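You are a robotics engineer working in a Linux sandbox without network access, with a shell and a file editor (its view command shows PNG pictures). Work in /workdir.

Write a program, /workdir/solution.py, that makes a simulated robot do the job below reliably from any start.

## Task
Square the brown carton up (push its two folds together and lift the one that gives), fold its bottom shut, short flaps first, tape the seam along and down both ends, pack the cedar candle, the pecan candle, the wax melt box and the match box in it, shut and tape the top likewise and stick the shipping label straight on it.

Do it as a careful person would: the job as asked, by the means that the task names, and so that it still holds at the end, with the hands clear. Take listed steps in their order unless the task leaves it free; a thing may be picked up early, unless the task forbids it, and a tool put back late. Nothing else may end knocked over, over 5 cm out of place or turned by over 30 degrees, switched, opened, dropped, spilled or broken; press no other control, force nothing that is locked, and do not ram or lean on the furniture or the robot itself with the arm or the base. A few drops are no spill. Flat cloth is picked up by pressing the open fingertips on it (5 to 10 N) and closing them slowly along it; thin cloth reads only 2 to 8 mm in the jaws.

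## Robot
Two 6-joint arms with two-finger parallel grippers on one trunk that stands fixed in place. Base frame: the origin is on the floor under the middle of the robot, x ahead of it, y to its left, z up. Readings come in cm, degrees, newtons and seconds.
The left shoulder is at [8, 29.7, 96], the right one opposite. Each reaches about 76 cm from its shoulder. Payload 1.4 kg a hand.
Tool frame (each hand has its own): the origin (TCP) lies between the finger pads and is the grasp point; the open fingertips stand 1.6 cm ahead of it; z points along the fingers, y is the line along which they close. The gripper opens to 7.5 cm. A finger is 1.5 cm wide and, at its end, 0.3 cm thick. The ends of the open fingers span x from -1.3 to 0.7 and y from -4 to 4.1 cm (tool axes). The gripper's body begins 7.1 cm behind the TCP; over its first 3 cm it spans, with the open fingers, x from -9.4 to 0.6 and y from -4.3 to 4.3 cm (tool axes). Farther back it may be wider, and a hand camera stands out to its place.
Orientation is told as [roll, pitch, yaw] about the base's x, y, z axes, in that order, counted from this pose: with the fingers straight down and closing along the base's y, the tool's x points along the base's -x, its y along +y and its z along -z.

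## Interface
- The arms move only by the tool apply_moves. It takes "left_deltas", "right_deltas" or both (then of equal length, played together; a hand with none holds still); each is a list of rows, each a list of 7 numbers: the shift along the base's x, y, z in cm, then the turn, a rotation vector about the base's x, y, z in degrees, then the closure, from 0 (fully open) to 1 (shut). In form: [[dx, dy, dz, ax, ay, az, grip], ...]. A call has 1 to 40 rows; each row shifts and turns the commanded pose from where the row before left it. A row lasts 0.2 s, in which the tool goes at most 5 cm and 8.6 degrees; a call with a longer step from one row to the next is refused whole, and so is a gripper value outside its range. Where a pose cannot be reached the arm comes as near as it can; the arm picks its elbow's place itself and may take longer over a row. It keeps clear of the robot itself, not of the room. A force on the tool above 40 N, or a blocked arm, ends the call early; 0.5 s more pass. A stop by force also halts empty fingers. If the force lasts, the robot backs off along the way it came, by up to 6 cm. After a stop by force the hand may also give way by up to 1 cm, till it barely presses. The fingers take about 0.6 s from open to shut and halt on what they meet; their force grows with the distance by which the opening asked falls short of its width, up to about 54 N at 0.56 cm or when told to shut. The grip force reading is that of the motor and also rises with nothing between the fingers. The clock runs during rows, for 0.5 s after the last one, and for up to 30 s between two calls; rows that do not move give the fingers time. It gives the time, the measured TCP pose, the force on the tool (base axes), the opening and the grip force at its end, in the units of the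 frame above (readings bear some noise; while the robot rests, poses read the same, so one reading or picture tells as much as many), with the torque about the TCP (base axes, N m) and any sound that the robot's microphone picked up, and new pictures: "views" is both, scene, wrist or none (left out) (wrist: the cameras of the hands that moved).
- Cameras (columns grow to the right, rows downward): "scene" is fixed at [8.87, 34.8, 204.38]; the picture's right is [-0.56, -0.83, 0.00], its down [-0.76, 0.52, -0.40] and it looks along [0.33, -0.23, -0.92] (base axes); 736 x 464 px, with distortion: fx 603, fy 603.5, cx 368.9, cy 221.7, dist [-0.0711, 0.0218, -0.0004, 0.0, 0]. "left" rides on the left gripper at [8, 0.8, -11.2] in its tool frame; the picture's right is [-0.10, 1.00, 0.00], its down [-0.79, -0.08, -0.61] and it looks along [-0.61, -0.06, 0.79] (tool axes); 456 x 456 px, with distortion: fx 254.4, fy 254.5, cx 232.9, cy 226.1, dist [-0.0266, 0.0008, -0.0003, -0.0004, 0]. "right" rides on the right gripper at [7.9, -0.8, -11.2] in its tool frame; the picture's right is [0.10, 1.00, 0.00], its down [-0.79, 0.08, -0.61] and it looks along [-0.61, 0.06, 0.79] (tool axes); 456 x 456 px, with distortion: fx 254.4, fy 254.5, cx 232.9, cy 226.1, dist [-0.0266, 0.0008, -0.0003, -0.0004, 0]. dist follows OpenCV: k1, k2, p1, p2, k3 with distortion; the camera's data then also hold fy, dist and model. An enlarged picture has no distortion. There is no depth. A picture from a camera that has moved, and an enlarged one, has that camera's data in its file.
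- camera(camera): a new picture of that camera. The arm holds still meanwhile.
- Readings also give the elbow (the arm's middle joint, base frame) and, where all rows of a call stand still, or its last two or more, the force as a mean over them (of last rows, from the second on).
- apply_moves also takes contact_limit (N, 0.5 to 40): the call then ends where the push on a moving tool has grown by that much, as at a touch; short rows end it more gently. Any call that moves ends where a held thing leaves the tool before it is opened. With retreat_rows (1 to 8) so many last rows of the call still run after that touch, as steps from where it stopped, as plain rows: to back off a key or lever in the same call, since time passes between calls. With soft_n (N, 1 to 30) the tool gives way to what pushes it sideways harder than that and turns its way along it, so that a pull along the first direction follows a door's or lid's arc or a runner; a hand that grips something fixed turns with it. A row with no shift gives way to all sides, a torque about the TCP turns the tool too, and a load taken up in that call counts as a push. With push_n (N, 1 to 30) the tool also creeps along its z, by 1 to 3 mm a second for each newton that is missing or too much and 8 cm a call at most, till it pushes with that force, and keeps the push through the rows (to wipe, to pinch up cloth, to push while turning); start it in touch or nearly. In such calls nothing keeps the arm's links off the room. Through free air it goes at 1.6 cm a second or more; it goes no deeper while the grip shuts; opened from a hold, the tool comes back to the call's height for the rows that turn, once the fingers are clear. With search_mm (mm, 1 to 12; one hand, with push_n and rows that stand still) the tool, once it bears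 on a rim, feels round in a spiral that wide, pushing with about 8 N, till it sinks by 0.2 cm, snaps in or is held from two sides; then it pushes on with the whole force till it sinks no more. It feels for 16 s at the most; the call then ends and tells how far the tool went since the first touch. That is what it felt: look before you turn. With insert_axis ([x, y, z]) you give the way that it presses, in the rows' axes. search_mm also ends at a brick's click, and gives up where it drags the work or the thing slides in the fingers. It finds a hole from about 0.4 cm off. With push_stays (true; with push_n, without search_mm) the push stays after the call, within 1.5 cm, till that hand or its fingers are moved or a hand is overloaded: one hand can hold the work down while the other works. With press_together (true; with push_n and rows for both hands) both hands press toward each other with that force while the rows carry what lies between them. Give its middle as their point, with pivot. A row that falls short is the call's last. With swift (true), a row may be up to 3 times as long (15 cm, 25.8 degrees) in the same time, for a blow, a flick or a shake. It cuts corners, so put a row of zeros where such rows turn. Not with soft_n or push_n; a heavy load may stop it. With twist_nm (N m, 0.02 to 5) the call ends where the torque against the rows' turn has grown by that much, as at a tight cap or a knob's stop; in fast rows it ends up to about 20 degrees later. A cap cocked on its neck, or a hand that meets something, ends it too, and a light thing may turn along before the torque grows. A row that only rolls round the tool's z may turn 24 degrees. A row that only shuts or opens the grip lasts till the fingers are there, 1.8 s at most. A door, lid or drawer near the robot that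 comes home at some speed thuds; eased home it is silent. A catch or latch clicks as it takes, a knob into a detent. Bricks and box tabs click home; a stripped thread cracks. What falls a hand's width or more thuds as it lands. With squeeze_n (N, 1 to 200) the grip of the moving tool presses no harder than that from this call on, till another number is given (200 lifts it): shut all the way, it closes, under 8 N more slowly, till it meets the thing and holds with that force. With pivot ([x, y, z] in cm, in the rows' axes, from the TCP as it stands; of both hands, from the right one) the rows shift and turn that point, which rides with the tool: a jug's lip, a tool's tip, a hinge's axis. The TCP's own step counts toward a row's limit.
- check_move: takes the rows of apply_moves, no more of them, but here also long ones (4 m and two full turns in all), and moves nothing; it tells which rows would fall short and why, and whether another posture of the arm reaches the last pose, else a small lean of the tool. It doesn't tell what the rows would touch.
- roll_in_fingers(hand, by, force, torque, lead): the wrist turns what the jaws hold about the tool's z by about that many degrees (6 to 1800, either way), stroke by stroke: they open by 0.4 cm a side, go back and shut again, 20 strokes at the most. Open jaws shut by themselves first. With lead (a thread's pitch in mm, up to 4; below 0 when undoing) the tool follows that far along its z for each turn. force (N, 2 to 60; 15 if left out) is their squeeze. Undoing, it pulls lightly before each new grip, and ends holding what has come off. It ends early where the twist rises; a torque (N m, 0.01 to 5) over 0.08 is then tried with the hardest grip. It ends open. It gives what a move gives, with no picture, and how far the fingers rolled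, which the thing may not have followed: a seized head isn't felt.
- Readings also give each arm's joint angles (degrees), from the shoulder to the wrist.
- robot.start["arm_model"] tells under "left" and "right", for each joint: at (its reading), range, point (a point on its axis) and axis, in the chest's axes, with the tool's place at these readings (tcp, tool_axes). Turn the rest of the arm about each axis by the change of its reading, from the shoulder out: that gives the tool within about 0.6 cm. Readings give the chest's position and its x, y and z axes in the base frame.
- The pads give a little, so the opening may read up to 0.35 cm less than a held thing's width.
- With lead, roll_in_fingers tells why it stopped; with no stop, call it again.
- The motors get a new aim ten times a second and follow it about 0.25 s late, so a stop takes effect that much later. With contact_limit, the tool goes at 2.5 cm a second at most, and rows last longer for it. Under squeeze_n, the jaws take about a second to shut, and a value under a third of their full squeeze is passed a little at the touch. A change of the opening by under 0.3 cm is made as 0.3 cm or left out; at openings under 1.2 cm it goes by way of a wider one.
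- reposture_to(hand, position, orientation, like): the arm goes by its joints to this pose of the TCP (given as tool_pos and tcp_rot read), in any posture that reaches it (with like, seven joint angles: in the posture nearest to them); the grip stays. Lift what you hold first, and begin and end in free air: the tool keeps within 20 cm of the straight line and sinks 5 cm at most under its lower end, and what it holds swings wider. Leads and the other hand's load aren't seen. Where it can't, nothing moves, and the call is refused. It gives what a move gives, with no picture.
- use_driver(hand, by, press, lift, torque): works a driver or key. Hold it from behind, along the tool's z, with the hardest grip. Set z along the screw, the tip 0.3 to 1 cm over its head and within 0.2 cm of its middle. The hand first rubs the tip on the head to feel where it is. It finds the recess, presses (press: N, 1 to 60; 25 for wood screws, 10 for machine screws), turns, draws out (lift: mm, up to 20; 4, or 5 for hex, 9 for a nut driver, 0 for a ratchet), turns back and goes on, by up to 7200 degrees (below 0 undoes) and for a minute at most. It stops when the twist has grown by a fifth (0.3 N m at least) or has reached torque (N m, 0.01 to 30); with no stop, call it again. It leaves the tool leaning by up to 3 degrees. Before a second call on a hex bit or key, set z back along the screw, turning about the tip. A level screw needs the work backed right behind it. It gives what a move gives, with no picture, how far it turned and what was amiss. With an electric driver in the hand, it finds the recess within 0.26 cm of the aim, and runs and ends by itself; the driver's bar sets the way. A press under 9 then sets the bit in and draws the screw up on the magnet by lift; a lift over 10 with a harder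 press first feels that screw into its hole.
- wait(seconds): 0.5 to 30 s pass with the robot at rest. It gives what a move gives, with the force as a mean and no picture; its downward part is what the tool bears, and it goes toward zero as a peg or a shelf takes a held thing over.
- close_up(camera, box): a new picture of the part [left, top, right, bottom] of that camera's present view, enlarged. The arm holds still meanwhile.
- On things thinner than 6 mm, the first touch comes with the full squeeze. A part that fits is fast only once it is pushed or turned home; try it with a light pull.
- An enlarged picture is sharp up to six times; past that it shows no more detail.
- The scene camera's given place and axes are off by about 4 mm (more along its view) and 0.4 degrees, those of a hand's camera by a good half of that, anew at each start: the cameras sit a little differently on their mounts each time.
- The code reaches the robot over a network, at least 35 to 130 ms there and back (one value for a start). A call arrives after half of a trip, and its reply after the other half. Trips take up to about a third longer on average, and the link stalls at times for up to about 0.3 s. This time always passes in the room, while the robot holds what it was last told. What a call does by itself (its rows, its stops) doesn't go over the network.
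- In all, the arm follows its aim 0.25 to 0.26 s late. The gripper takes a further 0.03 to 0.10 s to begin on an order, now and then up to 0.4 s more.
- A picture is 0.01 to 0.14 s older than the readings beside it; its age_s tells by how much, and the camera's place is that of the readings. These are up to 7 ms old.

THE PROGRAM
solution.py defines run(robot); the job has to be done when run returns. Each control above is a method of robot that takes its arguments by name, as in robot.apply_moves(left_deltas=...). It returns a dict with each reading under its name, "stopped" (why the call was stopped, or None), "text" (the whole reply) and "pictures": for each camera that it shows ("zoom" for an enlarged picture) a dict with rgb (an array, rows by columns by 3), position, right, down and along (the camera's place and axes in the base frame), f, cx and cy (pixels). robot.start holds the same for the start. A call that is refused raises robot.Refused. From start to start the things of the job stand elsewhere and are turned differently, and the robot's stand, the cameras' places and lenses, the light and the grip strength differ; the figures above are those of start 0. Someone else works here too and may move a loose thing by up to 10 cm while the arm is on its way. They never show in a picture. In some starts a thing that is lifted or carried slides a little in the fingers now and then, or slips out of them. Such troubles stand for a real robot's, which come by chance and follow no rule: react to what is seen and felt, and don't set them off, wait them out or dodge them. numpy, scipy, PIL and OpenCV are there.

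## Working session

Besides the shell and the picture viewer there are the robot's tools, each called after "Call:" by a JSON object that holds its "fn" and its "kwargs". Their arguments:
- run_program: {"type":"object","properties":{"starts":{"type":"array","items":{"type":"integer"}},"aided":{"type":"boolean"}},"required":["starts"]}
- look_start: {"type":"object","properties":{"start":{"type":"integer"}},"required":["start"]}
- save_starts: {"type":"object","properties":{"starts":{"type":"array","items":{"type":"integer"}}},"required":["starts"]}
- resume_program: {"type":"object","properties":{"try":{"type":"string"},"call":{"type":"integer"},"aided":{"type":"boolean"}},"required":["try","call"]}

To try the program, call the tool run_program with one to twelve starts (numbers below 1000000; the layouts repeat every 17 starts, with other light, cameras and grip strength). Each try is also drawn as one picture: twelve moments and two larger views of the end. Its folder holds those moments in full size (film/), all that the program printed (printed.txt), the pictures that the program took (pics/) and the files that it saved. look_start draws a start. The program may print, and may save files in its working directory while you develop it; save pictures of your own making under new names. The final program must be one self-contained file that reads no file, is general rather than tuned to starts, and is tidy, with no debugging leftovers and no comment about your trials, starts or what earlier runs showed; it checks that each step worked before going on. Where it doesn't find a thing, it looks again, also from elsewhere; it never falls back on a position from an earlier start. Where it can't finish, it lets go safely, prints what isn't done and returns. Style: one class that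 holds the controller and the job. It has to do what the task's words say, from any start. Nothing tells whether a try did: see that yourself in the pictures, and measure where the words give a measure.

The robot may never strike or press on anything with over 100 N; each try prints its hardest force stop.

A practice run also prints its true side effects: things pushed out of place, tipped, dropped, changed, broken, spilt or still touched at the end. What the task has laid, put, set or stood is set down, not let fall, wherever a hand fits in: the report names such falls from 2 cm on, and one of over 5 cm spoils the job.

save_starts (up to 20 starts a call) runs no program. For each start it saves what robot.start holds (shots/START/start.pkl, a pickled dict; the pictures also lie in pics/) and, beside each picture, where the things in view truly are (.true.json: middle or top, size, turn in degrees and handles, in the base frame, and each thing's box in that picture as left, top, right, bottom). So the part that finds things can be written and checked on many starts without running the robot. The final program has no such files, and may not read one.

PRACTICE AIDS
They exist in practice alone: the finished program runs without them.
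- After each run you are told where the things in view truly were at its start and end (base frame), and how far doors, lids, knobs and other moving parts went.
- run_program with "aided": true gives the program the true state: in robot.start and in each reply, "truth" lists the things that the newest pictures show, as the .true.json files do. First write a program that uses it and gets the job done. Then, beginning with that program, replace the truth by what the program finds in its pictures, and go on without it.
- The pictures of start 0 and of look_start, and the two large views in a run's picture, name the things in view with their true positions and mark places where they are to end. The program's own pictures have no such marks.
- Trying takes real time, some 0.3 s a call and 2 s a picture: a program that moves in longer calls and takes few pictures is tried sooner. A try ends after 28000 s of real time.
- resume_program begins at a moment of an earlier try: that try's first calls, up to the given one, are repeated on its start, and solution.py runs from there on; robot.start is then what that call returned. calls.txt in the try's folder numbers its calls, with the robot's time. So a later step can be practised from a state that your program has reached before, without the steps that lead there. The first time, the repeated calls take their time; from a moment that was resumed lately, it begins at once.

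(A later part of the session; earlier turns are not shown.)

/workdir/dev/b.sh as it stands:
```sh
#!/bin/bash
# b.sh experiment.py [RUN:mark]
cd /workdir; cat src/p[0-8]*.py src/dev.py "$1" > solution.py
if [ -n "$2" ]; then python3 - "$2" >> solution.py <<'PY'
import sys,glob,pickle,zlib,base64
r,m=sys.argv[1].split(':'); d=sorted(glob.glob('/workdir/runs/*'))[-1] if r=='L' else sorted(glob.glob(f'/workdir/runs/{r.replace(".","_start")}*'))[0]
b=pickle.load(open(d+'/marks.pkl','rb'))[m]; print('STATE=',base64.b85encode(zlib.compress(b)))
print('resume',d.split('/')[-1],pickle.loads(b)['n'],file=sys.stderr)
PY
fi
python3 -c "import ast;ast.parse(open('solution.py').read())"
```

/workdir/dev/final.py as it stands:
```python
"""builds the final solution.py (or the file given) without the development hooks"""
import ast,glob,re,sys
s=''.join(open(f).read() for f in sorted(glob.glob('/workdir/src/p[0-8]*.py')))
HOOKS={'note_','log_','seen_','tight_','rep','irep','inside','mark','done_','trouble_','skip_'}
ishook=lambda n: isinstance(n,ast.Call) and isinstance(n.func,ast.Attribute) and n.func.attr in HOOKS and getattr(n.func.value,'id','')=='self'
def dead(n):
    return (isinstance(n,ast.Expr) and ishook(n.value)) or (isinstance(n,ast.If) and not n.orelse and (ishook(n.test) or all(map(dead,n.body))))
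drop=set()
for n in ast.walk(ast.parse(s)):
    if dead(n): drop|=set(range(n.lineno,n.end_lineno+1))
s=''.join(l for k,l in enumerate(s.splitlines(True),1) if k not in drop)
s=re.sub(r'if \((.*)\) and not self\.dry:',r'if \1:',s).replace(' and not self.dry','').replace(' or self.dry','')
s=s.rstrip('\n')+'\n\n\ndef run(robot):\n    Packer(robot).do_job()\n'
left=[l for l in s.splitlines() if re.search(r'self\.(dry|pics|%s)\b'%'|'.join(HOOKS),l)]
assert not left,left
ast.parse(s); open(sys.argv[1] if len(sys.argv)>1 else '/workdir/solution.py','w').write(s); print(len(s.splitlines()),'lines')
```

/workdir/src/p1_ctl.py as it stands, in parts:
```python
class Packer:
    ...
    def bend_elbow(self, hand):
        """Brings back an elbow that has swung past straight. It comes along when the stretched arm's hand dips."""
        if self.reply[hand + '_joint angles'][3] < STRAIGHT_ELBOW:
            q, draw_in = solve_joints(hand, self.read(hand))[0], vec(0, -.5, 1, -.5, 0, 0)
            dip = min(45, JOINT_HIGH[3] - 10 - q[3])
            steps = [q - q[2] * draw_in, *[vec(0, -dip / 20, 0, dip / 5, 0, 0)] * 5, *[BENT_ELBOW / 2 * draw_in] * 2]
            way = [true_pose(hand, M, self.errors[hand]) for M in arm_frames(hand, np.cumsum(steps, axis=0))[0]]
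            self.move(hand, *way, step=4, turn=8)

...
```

Call:
{"fn": "resume_program", "kwargs": {"try": "115_start261", "call": 529}}

```text
start 261: the program ran to its end; ended at 1067 s after 5 calls; force stops 0; side effects: none; picture: runs/119_start261/film.png
truly, at the start (base frame, cm): brown carton middle [37.3, 6.3, 76.2], turned -87.0 degrees; cedar candle middle [50.2, 34.3, 78.3], turned -91.0 degrees; brown carton inside top [32.9, 6.0, 83.6], turned -87.0 degrees; pecan candle middle [42.3, 25.4, 78.3], turned -91.0 degrees; wax melt box middle [50.3, 25.3, 77.8], turned -91.0 degrees; match box middle [42.2, 34.5, 77.5], turned -91.0 degrees; shipping label middle [45.6, -27.3, 83.5], turned -60.0 degrees; brown carton back bottom flap middle [29.4, -8.7, 77.1], turned to 0.0 degrees (shut 90.0, open 0.0); brown carton front bottom flap middle [28.6, 5.8, 76.2], turned to 0.0 degrees (shut 90.0, open 0.0); brown carton back wall middle [38.1, -8.2, 77.1], turned to 178.0 degrees (shut 90.0, open 0.0); brown carton left bottom flap middle [28.8, 9.1, 76.8], turned to 0.0 degrees (shut 90.0, open 0.0); brown carton left wall middle [37.2, 9.5, 76.8], turned to 2.0 degrees (shut 90.0, open 0.0); brown carton back top flap middle [46.9, -7.7, 77.1], turned to 0.0 degrees (shut 90.0, open 0.0); order tray middle [46.2, 29.8, 76.6], turned -91.0 degrees; brown carton front top flap middle [46.1, 6.7, 76.2], turned to 0.0 degrees (shut 90.0, open 0.0); brown carton left top flap middle [45.5, 10.0, 76.8], turned to 0.0 degrees (shut 90.0, open 0.0)
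truly, at the end (base frame, cm): brown carton middle [50.5, -6.4, 81.2], turned -143.0 degrees; cedar candle middle [49.3, -3.8, 78.3], turned -132.0 degrees; brown carton inside top [46.0, -0.6, 76.8], turned -143.0 degrees; pecan candle middle [43.7, -3.8, 78.6], turned -100.0 degrees; wax melt box middle [41.7, 2.1, 79.3], turned -143.0 degrees; match box middle [48.6, 5.0, 77.8], turned -163.0 degrees; shipping label middle [45.6, -27.3, 83.5], turned -60.0 degrees; red tape gun middle [37.7, 57.0, 79.0], turned -40.0 degrees; order tray middle [46.2, 29.9, 76.6], turned -91.0 degrees; label feeder middle [47.9, -26.0, 79.7], turned -60.0 degrees; brown carton right top flap middle [37.2, -7.3, 89.6], turned to -1.4 degrees (shut 90.0, open 0.0); brown carton back top flap middle [41.0, 4.9, 90.0], turned to 1.1 degrees (shut 90.0, open 0.0); brown carton right wall middle [37.3, -7.2, 81.2], turned to 87.3 degrees (shut 90.0, open 0.0); teal t-shirt middle [39.0, 68.9, 78.9], its own corners (two of the hem, then the upper outer ends) [[35.9, 67.8, 76.8], [38.5, 67.1, 76.1], [45.0, 60.4, 76.1], [36.4, 78.9, 76.2]], the middle of its top edge [43.5, 70.6, 76.2], 21% lying open; brown carton back wall middle [41.0, 5.0, 81.2], turned to 92.7 degrees (shut 90.0, open 0.0); brown carton front top flap middle [50.6, -6.5, 90.0], turned to -1.5 degrees (shut 90.0, open 0.0)
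truly, parts that move: brown carton back bottom flap turns from 90 (shut) to 0 (open) degrees: 0 at the start, 0 to 0 on the way, 0 at the end; brown carton front bottom flap turns from 90 (shut) to 0 (open) degrees: 0 at the start, 0 to 0 on the way, 0 at the end; brown carton back wall turns from 90 (shut) to 0 (open) degrees: 178 at the start, 92.7 to 178 on the way, 92.7 at the end; brown carton left bottom flap turns from 90 (shut) to 0 (open) degrees: 0 at the start, 0 to 89.8 on the way, 89.8 at the end; brown carton left wall turns from 90 (shut) to 0 (open) degrees: 2 at the start, 2 to 87.3 on the way, 87.3 at the end; brown carton back top flap turns from 90 (shut) to 0 (open) degrees: 0 at the start, 0 to 1.1 on the way, 1.1 at the end; brown carton front top flap turns from 90 (shut) to 0 (open) degrees: 0 at the start, -1.5 to 0 on the way, -1.5 at the end; brown carton left top flap turns from 90 (shut) to 0 (open) degrees: 0 at the start, 0 to 0 on the way, 0 at the end
apply_moves [53.53, 13.03, 107.76] [36.0, 38.7, 0.0, 49.2, 57.1, 149.9, 5.8] None []
apply_moves [27.02, 37.47, 100.87] [-19.2, -19.7, 0.0, 114.2, 64.9, 90.7, 0.9] None []
parked
```

```bash
cd /workdir && sed -i 's/dip = min(45, JOINT_HIGH\[3\] - 10 - q\[3\])/dip = np.clip(JOINT_HIGH[3] - 10 - q[3], 0, 45)/' src/p1_ctl.py && dev/b.sh dev/full.py && timeout 200 dev/dall.sh 6 13; for i in 6 13; do grep -a -c "Could not" /tmp/d$i.txt; grep -a -o "The carton is packed.*\|Error.*" /tmp/d$i.txt; done; python3 dev/final.py && python3 dev/lint.py solution.py | tail -2; diff solution.py bak/solution_115.py; cp solution.py bak/solution_120.py; cp -r src bak/src_120
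```

```text
0
The carton is packed, taped and labelled.
0
The carton is packed, taped and labelled.
2550 lines
undefined attrs set() unread set()
long lines 0 140
31,32d30
< # What the elbow reads when the arm is straight, and a bend that keeps it well away from there.
< STRAIGHT_ELBOW, BENT_ELBOW = 13.8, 35.
1012,1020d1009
<     def bend_elbow(self, hand):
<         """Brings back an elbow that has swung past straight. It comes along when the stretched arm's hand dips."""
<         if self.reply[hand + '_joint angles'][3] < STRAIGHT_ELBOW:
<             q, draw_in = solve_joints(hand, self.read(hand))[0], vec(0, -.5, 1, -.5, 0, 0)
<             dip = np.clip(JOINT_HIGH[3] - 10 - q[3], 0, 45)
<             steps = [q - q[2] * draw_in, *[vec(0, -dip / 20, 0, dip / 5, 0, 0)] * 5, *[BENT_ELBOW / 2 * draw_in] * 2]
<             way = [true_pose(hand, M, self.errors[hand]) for M in arm_frames(hand, np.cumsum(steps, axis=0))[0]]
<             self.move(hand, *way, step=4, turn=8)
< 
1108d1096
<             vias[:, 2] = vias[:, 2].clip(BENT_ELBOW)
1134d1121
<             self.bend_elbow(hand)
```

Call:
{"fn": "run_program", "kwargs": {"starts": [266,267,268,269,270,272,273,274,275,276,277,278]}}

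```text
start 266: the program ran to its end; ended at 1389 s after 713 calls; force stops 0; side effects: none; picture: runs/120_start266/film.png
truly, at the start (base frame, cm): brown carton middle [39.1, 0.1, 76.2], turned -81.0 degrees; cedar candle middle [52.7, 29.9, 78.3], turned -86.0 degrees; brown carton inside top [34.7, -0.6, 83.6], turned -81.0 degrees; pecan candle middle [45.5, 20.4, 78.3], turned -86.0 degrees; wax melt box middle [53.5, 20.9, 77.8], turned -86.0 degrees; match box middle [44.7, 29.5, 77.5], turned -86.0 degrees; shipping label middle [41.3, -33.6, 83.5], turned -62.0 degrees; teal t-shirt middle [39.1, 63.9, 79.1], its own corners (two of the hem, then the upper outer ends) [[35.9, 62.8, 76.9], [38.5, 62.1, 76.1], [44.9, 55.3, 76.1], [36.4, 73.9, 76.2]], the middle of its top edge [43.5, 65.6, 76.2], 21% lying open; label feeder middle [43.6, -32.4, 79.7], turned -62.0 degrees; red tape gun middle [45.7, 43.5, 78.9], turned 0.0 degrees; brown carton right bottom flap middle [33.5, -18.7, 76.4], turned to -0.0 degrees (shut 90.0, open 0.0); brown carton back bottom flap middle [32.6, -15.5, 77.1], turned to 0.0 degrees (shut 90.0, open 0.0); brown carton right wall middle [41.8, -17.5, 76.4], turned to 2.0 degrees (shut 90.0, open 0.0); brown carton back wall middle [41.3, -14.2, 77.1], turned to 178.0 degrees (shut 90.0, open 0.0); order tray middle [49.0, 25.1, 76.6], turned -86.0 degrees; top left desk drawer middle [40.5, 59.6, 59.5], slid to 0.0 (shut 0.0, open 29.7)
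truly, at the end (base frame, cm): brown carton middle [49.4, -6.5, 81.2], turned -140.0 degrees; cedar candle middle [48.9, -3.2, 78.5], turned -113.0 degrees; pecan candle middle [43.4, -3.5, 78.5], turned -95.0 degrees; shipping label middle [41.3, -33.6, 83.5], turned -62.0 degrees; label feeder middle [43.6, -32.4, 79.7], turned -62.0 degrees; brown carton right wall middle [36.4, -7.8, 81.2], turned to 89.1 degrees (shut 90.0, open 0.0); brown carton right top flap middle [39.2, -5.4, 86.0], turned to 89.1 degrees (shut 90.0, open 0.0); red tape gun middle [24.8, 45.1, 78.9], turned -38.0 degrees; brown carton front top flap middle [47.7, -4.5, 88.9], turned to 45.4 degrees (shut 90.0, open 0.0); brown carton back top flap middle [41.4, 2.6, 88.8], turned to 46.9 degrees (shut 90.0, open 0.0)
truly, parts that move: brown carton right bottom flap turns from 90 (shut) to 0 (open) degrees: -0 at the start, -0 to 172 on the way, 89.7 at the end; brown carton back bottom flap turns from 90 (shut) to 0 (open) degrees: 0 at the start, -0.7 to 90.4 on the way, 90 at the end; brown carton right wall turns from 90 (shut) to 0 (open) degrees: 2 at the start, 2 to 135 on the way, 89.1 at the end; brown carton back wall turns from 90 (shut) to 0 (open) degrees: 178 at the start, 45 to 178 on the way, 90.9 at the end; top left desk drawer slides from 0 (shut) to 297 (open) mm: 0 at the start, 0 to 0 on the way, 0 at the end; brown carton back top flap turns from 90 (shut) to 0 (open) degrees: 0 at the start, -1.6 to 90.3 on the way, 46.9 at the end; brown carton left wall turns from 90 (shut) to 0 (open) degrees: 2 at the start, 2 to 135 on the way, 89.1 at the end; brown carton left bottom flap turns from 90 (shut) to 0 (open) degrees: 0 at the start, -0.5 to 172 on the way,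 89.7 at the end
Could not tape the top: the tape gun slipped out of the fingers.
Could not tape the top: the left hand has no room to look.
Could not tape the top: the left hand has no room to look.
Could not tape the top: the left hand has no room to look.
Could not tape the top: the left hand has no room to look.
Could not tape the top: the left hand has no room to look.
Could not put the tape gun back: the left hand has no room to look.
Not done: tape the top, put the tape gun back, lay the label on, press the label on

start 267: the program ran to its end; ended at 1660 s after 803 calls; force stops 0; side effects: none; picture: runs/120_start267/film.png
truly, at the start (base frame, cm): brown carton middle [43.2, 10.8, 76.2], turned -79.0 degrees; cedar candle middle [50.2, 31.3, 78.3], turned 163.0 degrees; brown carton inside top [38.8, 10.0, 83.6], turned -79.0 degrees; pecan candle middle [43.7, 41.4, 78.3], turned 163.0 degrees; wax melt box middle [41.5, 33.7, 77.8], turned 163.0 degrees; match box middle [52.5, 39.0, 77.5], turned 163.0 degrees; shipping label middle [47.6, -23.4, 83.5], turned -68.0 degrees; brown carton back bottom flap middle [37.3, -5.0, 77.1], turned to 0.0 degrees (shut 90.0, open 0.0); brown carton front bottom flap middle [34.6, 9.2, 76.2], turned to 0.0 degrees (shut 90.0, open 0.0); brown carton left bottom flap middle [34.4, 12.5, 76.8], turned to 0.0 degrees (shut 90.0, open 0.0); brown carton back wall middle [45.9, -3.4, 77.1], turned to 178.0 degrees (shut 90.0, open 0.0); brown carton left wall middle [42.6, 14.0, 76.8], turned to 2.0 degrees (shut 90.0, open 0.0); brown carton back top flap middle [54.5, -1.7, 77.1], turned to 0.0 degrees (shut 90.0, open 0.0); brown carton front top flap middle [51.8, 12.5, 76.2],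 turned to 0.0 degrees (shut 90.0, open 0.0); brown carton left top flap middle [50.8, 15.6, 76.8], turned to 0.0 degrees (shut 90.0, open 0.0); label feeder middle [50.0, -22.5, 79.7], turned -68.0 degrees
truly, at the end (base frame, cm): brown carton middle [47.7, -7.4, 81.2], turned -144.0 degrees; shipping label middle [42.0, 0.6, 86.5], turned -53.0 degrees; order tray middle [47.0, 36.5, 76.6], turned 164.0 degrees; label feeder middle [50.0, -22.5, 79.7], turned -68.0 degrees; brown carton right wall middle [34.7, -7.5, 81.2], turned to 90.6 degrees (shut 90.0, open 0.0); brown carton right top flap middle [37.8, -5.4, 85.9], turned to 89.9 degrees (shut 90.0, open 0.0); red tape gun middle [50.8, 55.0, 78.9], turned 0.0 degrees; brown carton front top flap middle [45.5, -4.4, 86.3], turned to 90.2 degrees (shut 90.0, open 0.0); brown carton back wall middle [39.1, 4.8, 81.2], turned to 89.4 degrees (shut 90.0, open 0.0); brown carton back top flap middle [41.3, 1.8, 86.3], turned to 90.2 degrees (shut 90.0, open 0.0); brown carton left top flap middle [49.1, 2.8, 85.9], turned to 89.9 degrees (shut 90.0, open 0.0)
truly, parts that move: brown carton back bottom flap turns from 90 (shut) to 0 (open) degrees: 0 at the start, 0 to 90.5 on the way, 90 at the end; brown carton front bottom flap turns from 90 (shut) to 0 (open) degrees: 0 at the start, 0 to 90.5 on the way, 90 at the end; brown carton left bottom flap turns from 90 (shut) to 0 (open) degrees: 0 at the start, -0.6 to 172 on the way, 89.7 at the end; brown carton back wall turns from 90 (shut) to 0 (open) degrees: 178 at the start, 45 to 178 on the way, 89.4 at the end; brown carton left wall turns from 90 (shut) to 0 (open) degrees: 2 at the start, 2 to 135 on the way, 90.6 at the end; brown carton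 back top flap turns from 90 (shut) to 0 (open) degrees: 0 at the start, -0.4 to 90.3 on the way, 90.2 at the end; brown carton front top flap turns from 90 (shut) to 0 (open) degrees: 0 at the start, -3 to 90.3 on the way, 90.2 at the end; brown carton left top flap turns from 90 (shut) to 0 (open) degrees: 0 at the start, -1.5 to 154.5 on the way, 89.9 at the end
The carton is packed, taped and labelled.

start 268: the program ran to its end; ended at 1587 s after 770 calls; force stops 0; side effects: none; picture: runs/120_start268/film.png
truly, at the start (base frame, cm): brown carton middle [38.5, 8.9, 76.2], turned -81.0 degrees; cedar candle middle [49.5, 41.8, 78.3], turned -82.0 degrees; brown carton inside top [34.1, 8.2, 83.6], turned -81.0 degrees; pecan candle middle [43.0, 31.8, 78.3], turned -82.0 degrees; wax melt box middle [51.0, 32.9, 77.8], turned -82.0 degrees; match box middle [41.6, 40.8, 77.5], turned -82.0 degrees; shipping label middle [44.9, -26.5, 83.5], turned -75.0 degrees; label feeder middle [47.4, -25.9, 79.7], turned -75.0 degrees; red tape gun middle [44.7, 55.5, 78.9], turned -1.0 degrees; teal t-shirt middle [39.1, 73.9, 79.1], its own corners (two of the hem, then the upper outer ends) [[35.9, 72.8, 76.9], [38.5, 72.1, 76.1], [44.9, 65.3, 76.1], [36.4, 83.9, 76.2]], the middle of its top edge [43.5, 75.6, 76.2], 21% lying open; brown carton right bottom flap middle [33.0, -10.0, 76.4], turned to -0.0 degrees (shut 90.0, open 0.0); brown carton back bottom flap middle [32.1, -6.8, 77.1], turned to 0.0 degrees (shut 90.0, open 0.0); brown carton right wall middle [41.3, -8.7, 76.4], turned to 2.0 degrees (shut 90.0, open 0.0); blunt pencil middle [52.5, -60.1, 76.4], turned -91.0 degrees; order tray middle [46.2, 36.8, 76.6],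 turned -82.0 degrees; blunt pencil middle [54.7, -60.1, 76.4], turned -90.0 degrees
truly, at the end (base frame, cm): brown carton middle [45.8, -8.4, 81.2], turned -148.0 degrees; shipping label middle [40.4, -0.1, 86.5], turned -58.0 degrees; order tray middle [46.2, 36.8, 76.6], turned -82.0 degrees; label feeder middle [47.4, -25.9, 79.7], turned -75.0 degrees; red tape gun middle [43.7, 55.3, 78.9], turned 0.0 degrees; brown carton right wall middle [32.7, -7.8, 81.2], turned to 88.7 degrees (shut 90.0, open 0.0); brown carton right top flap middle [35.8, -5.8, 85.9], turned to 89.9 degrees (shut 90.0, open 0.0); brown carton front top flap middle [43.9, -5.3, 86.3], turned to 90.2 degrees (shut 90.0, open 0.0); brown carton back wall middle [37.7, 4.0, 81.2], turned to 91.3 degrees (shut 90.0, open 0.0); brown carton back top flap middle [39.7, 0.9, 86.3], turned to 90.2 degrees (shut 90.0, open 0.0); brown carton right bottom flap middle [35.8, -5.8, 76.5], turned to 89.7 degrees (shut 90.0, open 0.0); blunt pencil middle [52.5, -60.1, 76.4], turned -91.0 degrees; blunt pencil middle [54.7, -60.1, 76.4], turned -90.0 degrees; brown carton left top flap middle [47.7, 1.5, 85.9], turned to 89.9 degrees (shut 90.0, open 0.0); teal t-shirt middle [39.0, 74.0, 79.0], its own corners (two of the hem, then the upper outer ends) [[35.9, 72.8, 76.8], [38.5, 72.1, 76.1], [45.0, 65.4, 76.1], [36.4, 83.9, 76.2]], the middle of its top edge [43.5, 75.6, 76.2], 21% lying open
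truly, parts that move: brown carton right bottom flap turns from 90 (shut) to 0 (open) degrees: -0 at the start, -0 to 172 on the way, 89.7 at the end; brown carton back bottom flap turns from 90 (shut) to 0 (open) degrees: 0 at the start, -0.9 to 90.4 on the way, 90 at the end; brown carton right wall turns from 90 (shut) to 0 (open) degrees: 2 at the start, 2 to 135 on the way, 88.7 at the end; brown carton left bottom flap turns from 90 (shut) to 0 (open) degrees: 0 at the start, -0.4 to 172 on the way, 89.7 at the end; brown carton left wall turns from 90 (shut) to 0 (open) degrees: 2 at the start, 2 to 135 on the way, 88.7 at the end; brown carton front bottom flap turns from 90 (shut) to 0 (open) degrees: 0 at the start, 0 to 90.4 on the way, 90 at the end; brown carton left top flap turns from 90 (shut) to 0 (open) degrees: 0 at the start, 0 to 161.8 on the way, 89.9 at the end; brown carton back wall turns from 90 (shut) to 0 (open) degrees: 178 at the start, 45 to 178 on the way, 91.3 at the end
The carton is packed, taped and labelled.

start 269: the program ran to its end; ended at 1721 s after 826 calls; force stops 0; side effects: none; picture: runs/120_start269/film.png
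truly, at the start (base frame, cm): brown carton middle [37.9, 0.7, 76.2], turned -86.0 degrees; cedar candle middle [30.2, 20.3, 78.3], turned 82.0 degrees; brown carton inside top [33.5, 0.4, 83.6], turned -86.0 degrees; pecan candle middle [39.2, 28.1, 78.3], turned 82.0 degrees; wax melt box middle [31.3, 29.2, 77.8], turned 82.0 degrees; match box middle [38.1, 19.1, 77.5], turned 82.0 degrees; shipping label middle [34.1, -33.3, 83.5], turned -94.0 degrees; brown carton back bottom flap middle [30.1, -14.4, 77.1], turned to 0.0 degrees (shut 90.0, open 0.0); brown carton back wall middle [38.9, -13.8, 77.1], turned to 178.0 degrees (shut 90.0, open 0.0); brown carton front bottom flap middle [29.2, 0.1, 76.2], turned to 0.0 degrees (shut 90.0, open 0.0); brown carton left bottom flap middle [29.4, 3.4, 76.8], turned to 0.0 degrees (shut 90.0, open 0.0); brown carton left wall middle [37.7, 3.9, 76.8], turned to 2.0 degrees (shut 90.0, open 0.0); brown carton back top flap middle [47.6, -13.2, 77.1], turned to 0.0 degrees (shut 90.0, open 0.0); brown carton front top flap middle [46.7, 1.2, 76.2], turned to 0.0 degrees (shut 90.0, open 0.0); order tray middle [34.8, 24.2, 76.6], turned 82.0 degrees; brown carton left top flap middle [46.1, 4.4, 76.8], turned to 0.0 degrees (shut 90.0, open 0.0)
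truly, at the end (base frame, cm): brown carton middle [44.8, -6.8, 81.2], turned -145.0 degrees; shipping label middle [38.3, 0.9, 86.5], turned -55.0 degrees; label feeder middle [36.7, -33.5, 79.7], turned -94.0 degrees; red tape gun middle [37.6, 43.5, 78.9], turned 5.0 degrees; order tray middle [34.8, 24.2, 76.6], turned 82.0 degrees; teal t-shirt middle [34.1, 63.9, 79.1], its own corners (two of the hem, then the upper outer ends) [[30.9, 62.8, 76.9], [33.5, 62.1, 76.1], [39.9, 55.3, 76.1], [31.4, 73.9, 76.2]], the middle of its top edge [38.5, 65.6, 76.2], 21% lying open; brown carton right wall middle [31.5, -7.1, 81.2], turned to 87.3 degrees (shut 90.0, open 0.0); brown carton right top flap middle [34.4, -4.9, 85.9], turned to 89.9 degrees (shut 90.0, open 0.0); brown carton back wall middle [35.7, 4.9, 81.2], turned to 92.7 degrees (shut 90.0, open 0.0); brown carton front top flap middle [42.6, -3.8, 86.3], turned to 90.2 degrees (shut 90.0, open 0.0); brown carton back top flap middle [37.8, 1.9, 86.3], turned to 90.2 degrees (shut 90.0, open 0.0); folded booklet middle [56.0, 53.0, 76.1], turned 5.0 degrees; brown carton right bottom flap middle [34.4, -4.9, 76.5], turned to 89.7 degrees (shut 90.0, open 0.0); brown carton left top flap middle [46.0, 3.0, 85.9], turned to 89.9 degrees (shut 90.0, open 0.0); brown carton left wall middle [48.9, 5.2, 81.2], turned to 87.3 degrees (shut 90.0, open 0.0); rubber stamp middle [65.0, -37.0, 79.9], turned -90.0 degrees
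truly, parts that move: brown carton back bottom flap turns from 90 (shut) to 0 (open) degrees: 0 at the start, -0.9 to 90.4 on the way, 90 at the end; brown carton back wall turns from 90 (shut) to 0 (open) degrees: 178 at the start, 45 to 178 on the way, 92.7 at the end; brown carton front bottom flap turns from 90 (shut) to 0 (open) degrees: 0 at the start, 0 to 90.5 on the way, 90 at the end; brown carton left bottom flap turns from 90 (shut) to 0 (open) degrees: 0 at the start, -0.4 to 172 on the way, 89.7 at the end; brown carton left wall turns from 90 (shut) to 0 (open) degrees: 2 at the start, 2 to 135 on the way, 87.3 at the end; brown carton back top flap turns from 90 (shut) to 0 (open) degrees: 0 at the start, -1.1 to 90.4 on the way, 90.2 at the end; brown carton front top flap turns from 90 (shut) to 0 (open) degrees: 0 at the start, -3.1 to 90.3 on the way, 90.2 at the end; brown carton left top flap turns from 90 (shut) to 0 (open) degrees: 0 at the start, -0.8 to 161.6 on the way, 89.9 at the end
Could not tape the bottom: the tape gun has slid in the fingers.
The carton is packed, taped and labelled.

start 270: the program ran to its end; ended at 1624 s after 770 calls; force stops 0; side effects: none; picture: runs/120_start270/film.png
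truly, at the start (base frame, cm): brown carton middle [42.7, 1.0, 76.2], turned -66.0 degrees; cedar candle middle [41.2, 21.8, 78.3], turned 88.0 degrees; brown carton inside top [38.6, -0.8, 83.6], turned -66.0 degrees; pecan candle middle [49.2, 30.6, 78.3], turned 88.0 degrees; wax melt box middle [41.2, 30.8, 77.8], turned 88.0 degrees; match box middle [49.2, 21.5, 77.5], turned 88.0 degrees; shipping label middle [46.9, -34.2, 83.5], turned -81.0 degrees; brown carton left bottom flap middle [33.7, 0.6, 76.8], turned to 0.0 degrees (shut 90.0, open 0.0); brown carton front bottom flap middle [34.7, -2.6, 76.2], turned to 0.0 degrees (shut 90.0, open 0.0); brown carton back bottom flap middle [40.5, -15.8, 77.1], turned to 0.0 degrees (shut 90.0, open 0.0); brown carton left wall middle [41.4, 4.0, 76.8], turned to 2.0 degrees (shut 90.0, open 0.0); order tray middle [45.3, 26.2, 76.6], turned 88.0 degrees; brown carton back wall middle [48.5, -12.3, 77.1], turned to 178.0 degrees (shut 90.0, open 0.0); brown carton left top flap middle [49.0, 7.3, 76.8], turned to 0.0 degrees (shut 90.0, open 0.0); brown carton front top flap middle [50.7, 4.5, 76.2], turned to 0.0 degrees (shut 90.0, open 0.0); brown carton back top flap middle [56.6, -8.7, 77.1], turned to 0.0 degrees (shut 90.0, open 0.0)
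truly, at the end (base frame, cm): brown carton middle [48.6, -7.8, 81.2], turned -146.0 degrees; shipping label middle [42.6, 0.2, 86.5], turned -55.0 degrees; label feeder middle [49.4, -33.8, 79.7], turned -81.0 degrees; order tray middle [45.3, 26.2, 76.6], turned 88.0 degrees; red tape gun middle [50.9, 44.3, 78.9], turned 3.0 degrees; brown carton right wall middle [35.4, -7.8, 81.2], turned to 88.3 degrees (shut 90.0, open 0.0); brown carton right top flap middle [38.4, -5.6, 85.9], turned to 89.9 degrees (shut 90.0, open 0.0); teal t-shirt middle [44.1, 63.9, 79.0], its own corners (two of the hem, then the upper outer ends) [[40.9, 62.8, 76.9], [43.5, 62.1, 76.1], [50.0, 55.3, 76.1], [41.4, 73.9, 76.2]], the middle of its top edge [48.5, 65.6, 76.2], 21% lying open; brown carton back wall middle [39.9, 4.3, 81.2], turned to 91.7 degrees (shut 90.0, open 0.0); brown carton back top flap middle [42.0, 1.2, 86.3], turned to 90.1 degrees (shut 90.0, open 0.0); brown carton front top flap middle [46.5, -4.7, 86.3], turned to 90.2 degrees (shut 90.0, open 0.0); brown carton right bottom flap middle [38.4, -5.6, 76.5], turned to 89.7 degrees (shut 90.0, open 0.0); brown carton left top flap middle [50.1, 2.1, 85.9], turned to 89.9 degrees (shut 90.0, open 0.0)
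truly, parts that move: brown carton left bottom flap turns from 90 (shut) to 0 (open) degrees: 0 at the start, -0.8 to 172 on the way, 89.7 at the end; brown carton front bottom flap turns from 90 (shut) to 0 (open) degrees: 0 at the start, 0 to 90.4 on the way, 90 at the end; brown carton back bottom flap turns from 90 (shut) to 0 (open) degrees: 0 at the start, -0.9 to 90.4 on the way, 90 at the end; brown carton left wall turns from 90 (shut) to 0 (open) degrees: 2 at the start, 2 to 135 on the way, 88.3 at the end; brown carton back wall turns from 90 (shut) to 0 (open) degrees: 178 at the start, 45 to 178 on the way, 91.7 at the end; brown carton left top flap turns from 90 (shut) to 0 (open) degrees: 0 at the start, 0 to 161.4 on the way, 89.9 at the end; brown carton front top flap turns from 90 (shut) to 0 (open) degrees: 0 at the start, -1.7 to 90.4 on the way, 90.2 at the end; brown carton back top flap turns from 90 (shut) to 0 (open) degrees: 0 at the start, -1.2 to 90.4 on the way, 90.1 at the end
The carton is packed, taped and labelled.

start 272: the program ran to its end; ended at 1601 s after 812 calls; force stops 0; side effects: none; picture: runs/120_start272/film.png
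truly, at the start (base frame, cm): brown carton middle [46.5, 7.2, 76.2], turned -90.0 degrees; cedar candle middle [57.5, 34.5, 78.3], turned -90.0 degrees; brown carton inside top [42.0, 7.2, 83.6], turned -90.0 degrees; pecan candle middle [49.7, 25.5, 78.3], turned -90.0 degrees; wax melt box middle [57.7, 25.5, 77.8], turned -90.0 degrees; match box middle [49.5, 34.6, 77.5], turned -90.0 degrees; shipping label middle [50.9, -29.5, 83.5], turned -90.0 degrees; brown carton back bottom flap middle [37.7, -7.3, 77.1], turned to 0.0 degrees (shut 90.0, open 0.0); brown carton left bottom flap middle [38.1, 10.5, 76.8], turned to 0.0 degrees (shut 90.0, open 0.0); brown carton front bottom flap middle [37.7, 7.2, 76.2], turned to 0.0 degrees (shut 90.0, open 0.0); brown carton back wall middle [46.5, -7.3, 77.1], turned to 178.0 degrees (shut 90.0, open 0.0); brown carton left wall middle [46.5, 10.5, 76.8], turned to 2.0 degrees (shut 90.0, open 0.0); order tray middle [53.5, 30.0, 76.6], turned -90.0 degrees; brown carton left top flap middle [54.9, 10.5, 76.8], turned to 0.0 degrees (shut 90.0, open 0.0); brown carton back top flap middle [55.3, -7.3, 77.1], turned to 0.0 degrees (shut 90.0, open 0.0); red tape gun middle [50.0, 48.5, 78.9], turned 0.0 degrees
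truly, at the end (base frame, cm): brown carton middle [49.9, -6.6, 81.2], turned -138.0 degrees; shipping label middle [43.1, 0.7, 86.5], turned -47.0 degrees; red tape gun middle [47.8, 48.0, 78.9], turned 1.0 degrees; label feeder middle [53.5, -29.5, 79.7], turned -90.0 degrees; brown carton right wall middle [36.9, -8.3, 81.2], turned to 89.1 degrees (shut 90.0, open 0.0); brown carton right top flap middle [39.6, -5.8, 85.9], turned to 89.9 degrees (shut 90.0, open 0.0); order tray middle [53.6, 30.0, 76.6], turned -90.0 degrees; brown carton back wall middle [39.8, 4.3, 81.2], turned to 90.9 degrees (shut 90.0, open 0.0); teal t-shirt middle [44.1, 68.9, 79.1], its own corners (two of the hem, then the upper outer ends) [[40.9, 67.8, 76.9], [43.5, 67.2, 76.1], [49.9, 60.3, 76.1], [41.4, 78.9, 76.2]], the middle of its top edge [48.4, 70.6, 76.2], 21% lying open; brown carton front top flap middle [47.4, -3.9, 86.3], turned to 90.2 degrees (shut 90.0, open 0.0); brown carton back top flap middle [42.3, 1.5, 86.3], turned to 90.3 degrees (shut 90.0, open 0.0); brown carton left top flap middle [50.1, 3.5, 85.9], turned to 89.9 degrees (shut 90.0, open 0.0)
truly, parts that move: brown carton back bottom flap turns from 90 (shut) to 0 (open) degrees: 0 at the start, -1 to 90.4 on the way, 90 at the end; brown carton left bottom flap turns from 90 (shut) to 0 (open) degrees: 0 at the start, -0.4 to 172 on the way, 89.7 at the end; brown carton front bottom flap turns from 90 (shut) to 0 (open) degrees: 0 at the start, 0 to 90.4 on the way, 90 at the end; brown carton back wall turns from 90 (shut) to 0 (open) degrees: 178 at the start, 45 to 178 on the way, 90.9 at the end; brown carton left wall turns from 90 (shut) to 0 (open) degrees: 2 at the start, 2 to 135 on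 the way, 89.1 at the end; brown carton left top flap turns from 90 (shut) to 0 (open) degrees: 0 at the start, -0.1 to 161.5 on the way, 89.9 at the end; brown carton back top flap turns from 90 (shut) to 0 (open) degrees: 0 at the start, -0.8 to 90.4 on the way, 90.3 at the end; brown carton front top flap turns from 90 (shut) to 0 (open) degrees: 0 at the start, -3.9 to 90.4 on the way, 90.2 at the end
Could not pack the wax melt box: the wax melt box slipped out of the fingers.
The carton is packed, taped and labelled.

start 273: the program ran to its end; ended at 1534 s after 746 calls; force stops 0; side effects: none; picture: runs/120_start273/film.png
truly, at the start (base frame, cm): brown carton middle [36.5, 2.2, 76.2], turned -90.0 degrees; cedar candle middle [47.5, 29.5, 78.3], turned -90.0 degrees; brown carton inside top [32.0, 2.2, 83.6], turned -90.0 degrees; pecan candle middle [39.7, 20.5, 78.3], turned -90.0 degrees; wax melt box middle [47.7, 20.5, 77.8], turned -90.0 degrees; match box middle [39.5, 29.6, 77.5], turned -90.0 degrees; shipping label middle [40.9, -34.5, 83.5], turned -90.0 degrees; brown carton back bottom flap middle [27.7, -12.3, 77.1], turned to 0.0 degrees (shut 90.0, open 0.0); brown carton front bottom flap middle [27.7, 2.2, 76.2], turned to 0.0 degrees (shut 90.0, open 0.0); brown carton back wall middle [36.5, -12.3, 77.1], turned to 178.0 degrees (shut 90.0, open 0.0); brown carton left bottom flap middle [28.1, 5.5, 76.8], turned to 0.0 degrees (shut 90.0, open 0.0); brown carton left wall middle [36.5, 5.5, 76.8], turned to 2.0 degrees (shut 90.0, open 0.0); order tray middle [43.5, 25.0, 76.6], turned -90.0 degrees; brown carton back top flap middle [45.3, -12.3, 77.1], turned to 0.0 degrees (shut 90.0, open 0.0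); brown carton front top flap middle [45.3, 2.2, 76.2], turned to 0.0 degrees (shut 90.0, open 0.0); brown carton left top flap middle [44.9, 5.5, 76.8], turned to 0.0 degrees (shut 90.0, open 0.0)
truly, at the end (base frame, cm): brown carton middle [45.5, -7.6, 81.2], turned -146.0 degrees; shipping label middle [39.7, 0.4, 86.5], turned -56.0 degrees; red tape gun middle [38.4, 43.4, 78.9], turned 0.0 degrees; label feeder middle [43.5, -34.5, 79.7], turned -90.0 degrees; order tray middle [43.5, 25.0, 76.6], turned -90.0 degrees; teal t-shirt middle [34.1, 63.9, 79.1], its own corners (two of the hem, then the upper outer ends) [[30.9, 62.8, 76.9], [33.5, 62.1, 76.1], [39.9, 55.3, 76.1], [31.4, 73.9, 76.2]], the middle of its top edge [38.5, 65.6, 76.2], 21% lying open; brown carton right wall middle [32.5, -7.3, 81.2], turned to 89.9 degrees (shut 90.0, open 0.0); brown carton right top flap middle [35.6, -5.3, 85.8], turned to 92.2 degrees (shut 90.0, open 0.0); brown carton front top flap middle [43.5, -4.5, 86.3], turned to 90.5 degrees (shut 90.0, open 0.0); brown carton back wall middle [37.3, 4.8, 81.2], turned to 90.1 degrees (shut 90.0, open 0.0); folded booklet middle [56.0, 53.0, 76.1], turned 5.0 degrees; brown carton back top flap middle [39.3, 1.7, 86.3], turned to 90.5 degrees (shut 90.0, open 0.0); brown carton left top flap middle [47.2, 2.5, 85.8], turned to 92.1 degrees (shut 90.0, open 0.0); rubber stamp middle [65.0, -37.0, 79.9], turned -90.0 degrees
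truly, parts that move: brown carton back bottom flap turns from 90 (shut) to 0 (open) degrees: 0 at the start, -1.4 to 90.9 on the way, 90 at the end; brown carton front bottom flap turns from 90 (shut) to 0 (open) degrees: 0 at the start, 0 to 90.9 on the way, 90 at the end; brown carton back wall turns from 90 (shut) to 0 (open) degrees: 178 at the start, 45 to 178 on the way, 90.1 at the end; brown carton left bottom flap turns from 90 (shut) to 0 (open) degrees: 0 at the start, -0.3 to 172 on the way, 89.7 at the end; brown carton left wall turns from 90 (shut) to 0 (open) degrees: 2 at the start, 2 to 135 on the way, 89.9 at the end; brown carton back top flap turns from 90 (shut) to 0 (open) degrees: 0 at the start, -0.3 to 90.7 on the way, 90.5 at the end; brown carton front top flap turns from 90 (shut) to 0 (open) degrees: 0 at the start, -1.5 to 90.7 on the way, 90.5 at the end; brown carton left top flap turns from 90 (shut) to 0 (open) degrees: 0 at the start, -1.4 to 161.5 on the way, 92.1 at the end
The carton is packed, taped and labelled.

start 274: the program ran to its end; ended at 1620 s after 808 calls; force stops 0; side effects: none; picture: runs/120_start274/film.png
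truly, at the start (base frame, cm): brown carton middle [52.1, 3.2, 76.2], turned -102.0 degrees; cedar candle middle [63.1, 30.2, 78.3], turned -89.0 degrees; brown carton inside top [47.7, 4.1, 83.6], turned -102.0 degrees; pecan candle middle [55.4, 21.1, 78.3], turned -89.0 degrees; wax melt box middle [63.4, 21.2, 77.8], turned -89.0 degrees; match box middle [55.1, 30.2, 77.5], turned -89.0 degrees; shipping label middle [54.4, -29.1, 83.5], turned -95.0 degrees; brown carton back bottom flap middle [40.6, -9.3, 77.1], turned to 0.0 degrees (shut 90.0, open 0.0); brown carton front bottom flap middle [43.5, 4.9, 76.2], turned to 0.0 degrees (shut 90.0, open 0.0); brown carton back wall middle [49.2, -11.0, 77.1], turned to 178.0 degrees (shut 90.0, open 0.0); brown carton left bottom flap middle [44.5, 8.0, 76.8], turned to 0.0 degrees (shut 90.0, open 0.0); teal t-shirt middle [49.1, 63.9, 79.1], its own corners (two of the hem, then the upper outer ends) [[45.9, 62.8, 76.9], [48.5, 62.1, 76.1], [54.9, 55.3, 76.1], [46.4, 73.9, 76.2]], the middle of its top edge [53.5, 65.6, 76.2], 21% lying open; brown carton left wall middle [52.7, 6.3, 76.8], turned to 2.0 degrees (shut 90.0, open 0.0); brown carton back top flap middle [57.7, -12.8, 77.1], turned to 0.0 degrees (shut 90.0, open 0.0); red tape gun middle [53.8, 44.3, 78.9], turned 1.0 degrees; label feeder middle [57.0, -29.4, 79.7], turned -95.0 degrees
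truly, at the end (base frame, cm): brown carton middle [48.9, -6.7, 81.2], turned -149.0 degrees; shipping label middle [43.7, 1.6, 86.5], turned -58.0 degrees; red tape gun middle [52.6, 44.0, 78.9], turned 1.0 degrees; label feeder middle [57.0, -29.4, 79.7], turned -95.0 degrees; brown carton right wall middle [35.7, -6.0, 81.2], turned to 88.5 degrees (shut 90.0, open 0.0); brown carton right top flap middle [38.8, -4.0, 85.9], turned to 89.9 degrees (shut 90.0, open 0.0); brown carton back wall middle [40.9, 5.8, 81.2], turned to 91.5 degrees (shut 90.0, open 0.0); teal t-shirt middle [49.1, 63.9, 79.1], its own corners (two of the hem, then the upper outer ends) [[45.9, 62.8, 76.9], [48.5, 62.1, 76.1], [54.9, 55.3, 76.1], [46.4, 73.9, 76.2]], the middle of its top edge [53.5, 65.6, 76.2], 21% lying open; brown carton back top flap middle [42.8, 2.6, 86.3], turned to 90.2 degrees (shut 90.0, open 0.0); brown carton front top flap middle [46.9, -3.6, 86.3], turned to 90.2 degrees (shut 90.0, open 0.0); order tray middle [59.2, 25.9, 76.6], turned -89.0 degrees; brown carton left top flap middle [50.9, 3.1, 85.9], turned to 89.9 degrees (shut 90.0, open 0.0)
truly, parts that move: brown carton back bottom flap turns from 90 (shut) to 0 (open) degrees: 0 at the start, -1 to 90.4 on the way, 90 at the end; brown carton front bottom flap turns from 90 (shut) to 0 (open) degrees: 0 at the start, 0 to 90.4 on the way, 90 at the end; brown carton back wall turns from 90 (shut) to 0 (open) degrees: 178 at the start, 45 to 178 on the way, 91.5 at the end; brown carton left bottom flap turns from 90 (shut) to 0 (open) degrees: 0 at the start, 0 to 172 on the way, 89.7 at the end; brown carton left wall turns from 90 (shut) to 0 (open) degrees: 2 at the start, 2 to 135 on the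 way, 88.5 at the end; brown carton back top flap turns from 90 (shut) to 0 (open) degrees: 0 at the start, -1.4 to 90.4 on the way, 90.2 at the end; brown carton left top flap turns from 90 (shut) to 0 (open) degrees: 0 at the start, 0 to 161.8 on the way, 89.9 at the end; brown carton front top flap turns from 90 (shut) to 0 (open) degrees: 0 at the start, -2.6 to 90.4 on the way, 90.2 at the end
Could not pack the wax melt box: the wax melt box slipped out of the fingers.
The carton is packed, taped and labelled.

start 275: the program ran to its end; ended at 1567 s after 764 calls; force stops 0; side effects: none; picture: runs/120_start275/film.png
truly, at the start (base frame, cm): brown carton middle [47.4, 10.7, 76.2], turned -95.0 degrees; cedar candle middle [62.6, 40.3, 78.3], turned -90.0 degrees; brown carton inside top [42.9, 11.1, 83.6], turned -95.0 degrees; pecan candle middle [54.7, 31.4, 78.3], turned -90.0 degrees; wax melt box middle [62.7, 31.3, 77.8], turned -90.0 degrees; match box middle [54.6, 40.5, 77.5], turned -90.0 degrees; shipping label middle [53.7, -23.6, 83.5], turned -103.0 degrees; brown carton back bottom flap middle [37.3, -3.0, 77.1], turned to 0.0 degrees (shut 90.0, open 0.0); brown carton back wall middle [46.1, -3.8, 77.1], turned to 178.0 degrees (shut 90.0, open 0.0); brown carton front bottom flap middle [38.6, 11.4, 76.2], turned to 0.0 degrees (shut 90.0, open 0.0); brown carton left bottom flap middle [39.3, 14.7, 76.8], turned to 0.0 degrees (shut 90.0, open 0.0); brown carton back top flap middle [54.8, -4.5, 77.1], turned to 0.0 degrees (shut 90.0, open 0.0); brown carton left wall middle [47.6, 13.9, 76.8], turned to 2.0 degrees (shut 90.0, open 0.0); brown carton front top flap middle [56.1, 9.9, 76.2], turned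 to 0.0 degrees (shut 90.0, open 0.0); label feeder middle [56.2, -24.1, 79.7], turned -103.0 degrees; order tray middle [58.5, 35.9, 76.6], turned -90.0 degrees
truly, at the end (base frame, cm): brown carton middle [49.3, -7.9, 81.2], turned -145.0 degrees; shipping label middle [43.2, 0.5, 86.5], turned -55.0 degrees; brown carton right wall middle [36.2, -8.1, 81.2], turned to 88.9 degrees (shut 90.0, open 0.0); brown carton right top flap middle [39.2, -5.9, 85.9], turned to 89.9 degrees (shut 90.0, open 0.0); label feeder middle [56.2, -24.1, 79.7], turned -103.0 degrees; order tray middle [58.7, 35.9, 76.6], turned -90.0 degrees; brown carton back wall middle [40.5, 4.1, 81.2], turned to 91.1 degrees (shut 90.0, open 0.0); brown carton front top flap middle [47.2, -4.9, 86.3], turned to 90.2 degrees (shut 90.0, open 0.0); brown carton back top flap middle [42.6, 1.1, 86.3], turned to 90.2 degrees (shut 90.0, open 0.0); red tape gun middle [56.3, 55.0, 78.9], turned -6.0 degrees; brown carton left top flap middle [50.6, 2.1, 85.9], turned to 89.9 degrees (shut 90.0, open 0.0)
truly, parts that move: brown carton back bottom flap turns from 90 (shut) to 0 (open) degrees: 0 at the start, 0 to 90.5 on the way, 90 at the end; brown carton back wall turns from 90 (shut) to 0 (open) degrees: 178 at the start, 45 to 178 on the way, 91.1 at the end; brown carton front bottom flap turns from 90 (shut) to 0 (open) degrees: 0 at the start, 0 to 90.5 on the way, 90 at the end; brown carton left bottom flap turns from 90 (shut) to 0 (open) degrees: 0 at the start, -0.1 to 172 on the way, 89.7 at the end; brown carton back top flap turns from 90 (shut) to 0 (open) degrees: 0 at the start, -1.6 to 90.4 on the way, 90.2 at the end; brown carton left wall turns from 90 (shut) to 0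 (open) degrees: 2 at the start, 2 to 135 on the way, 88.9 at the end; brown carton front top flap turns from 90 (shut) to 0 (open) degrees: 0 at the start, -3.7 to 90.4 on the way, 90.2 at the end; brown carton left top flap turns from 90 (shut) to 0 (open) degrees: 0 at the start, -0.6 to 161.5 on the way, 89.9 at the end
The carton is packed, taped and labelled.

start 276: the program ran to its end; ended at 1775 s after 872 calls; force stops 0; side effects: none; picture: runs/120_start276/film.png
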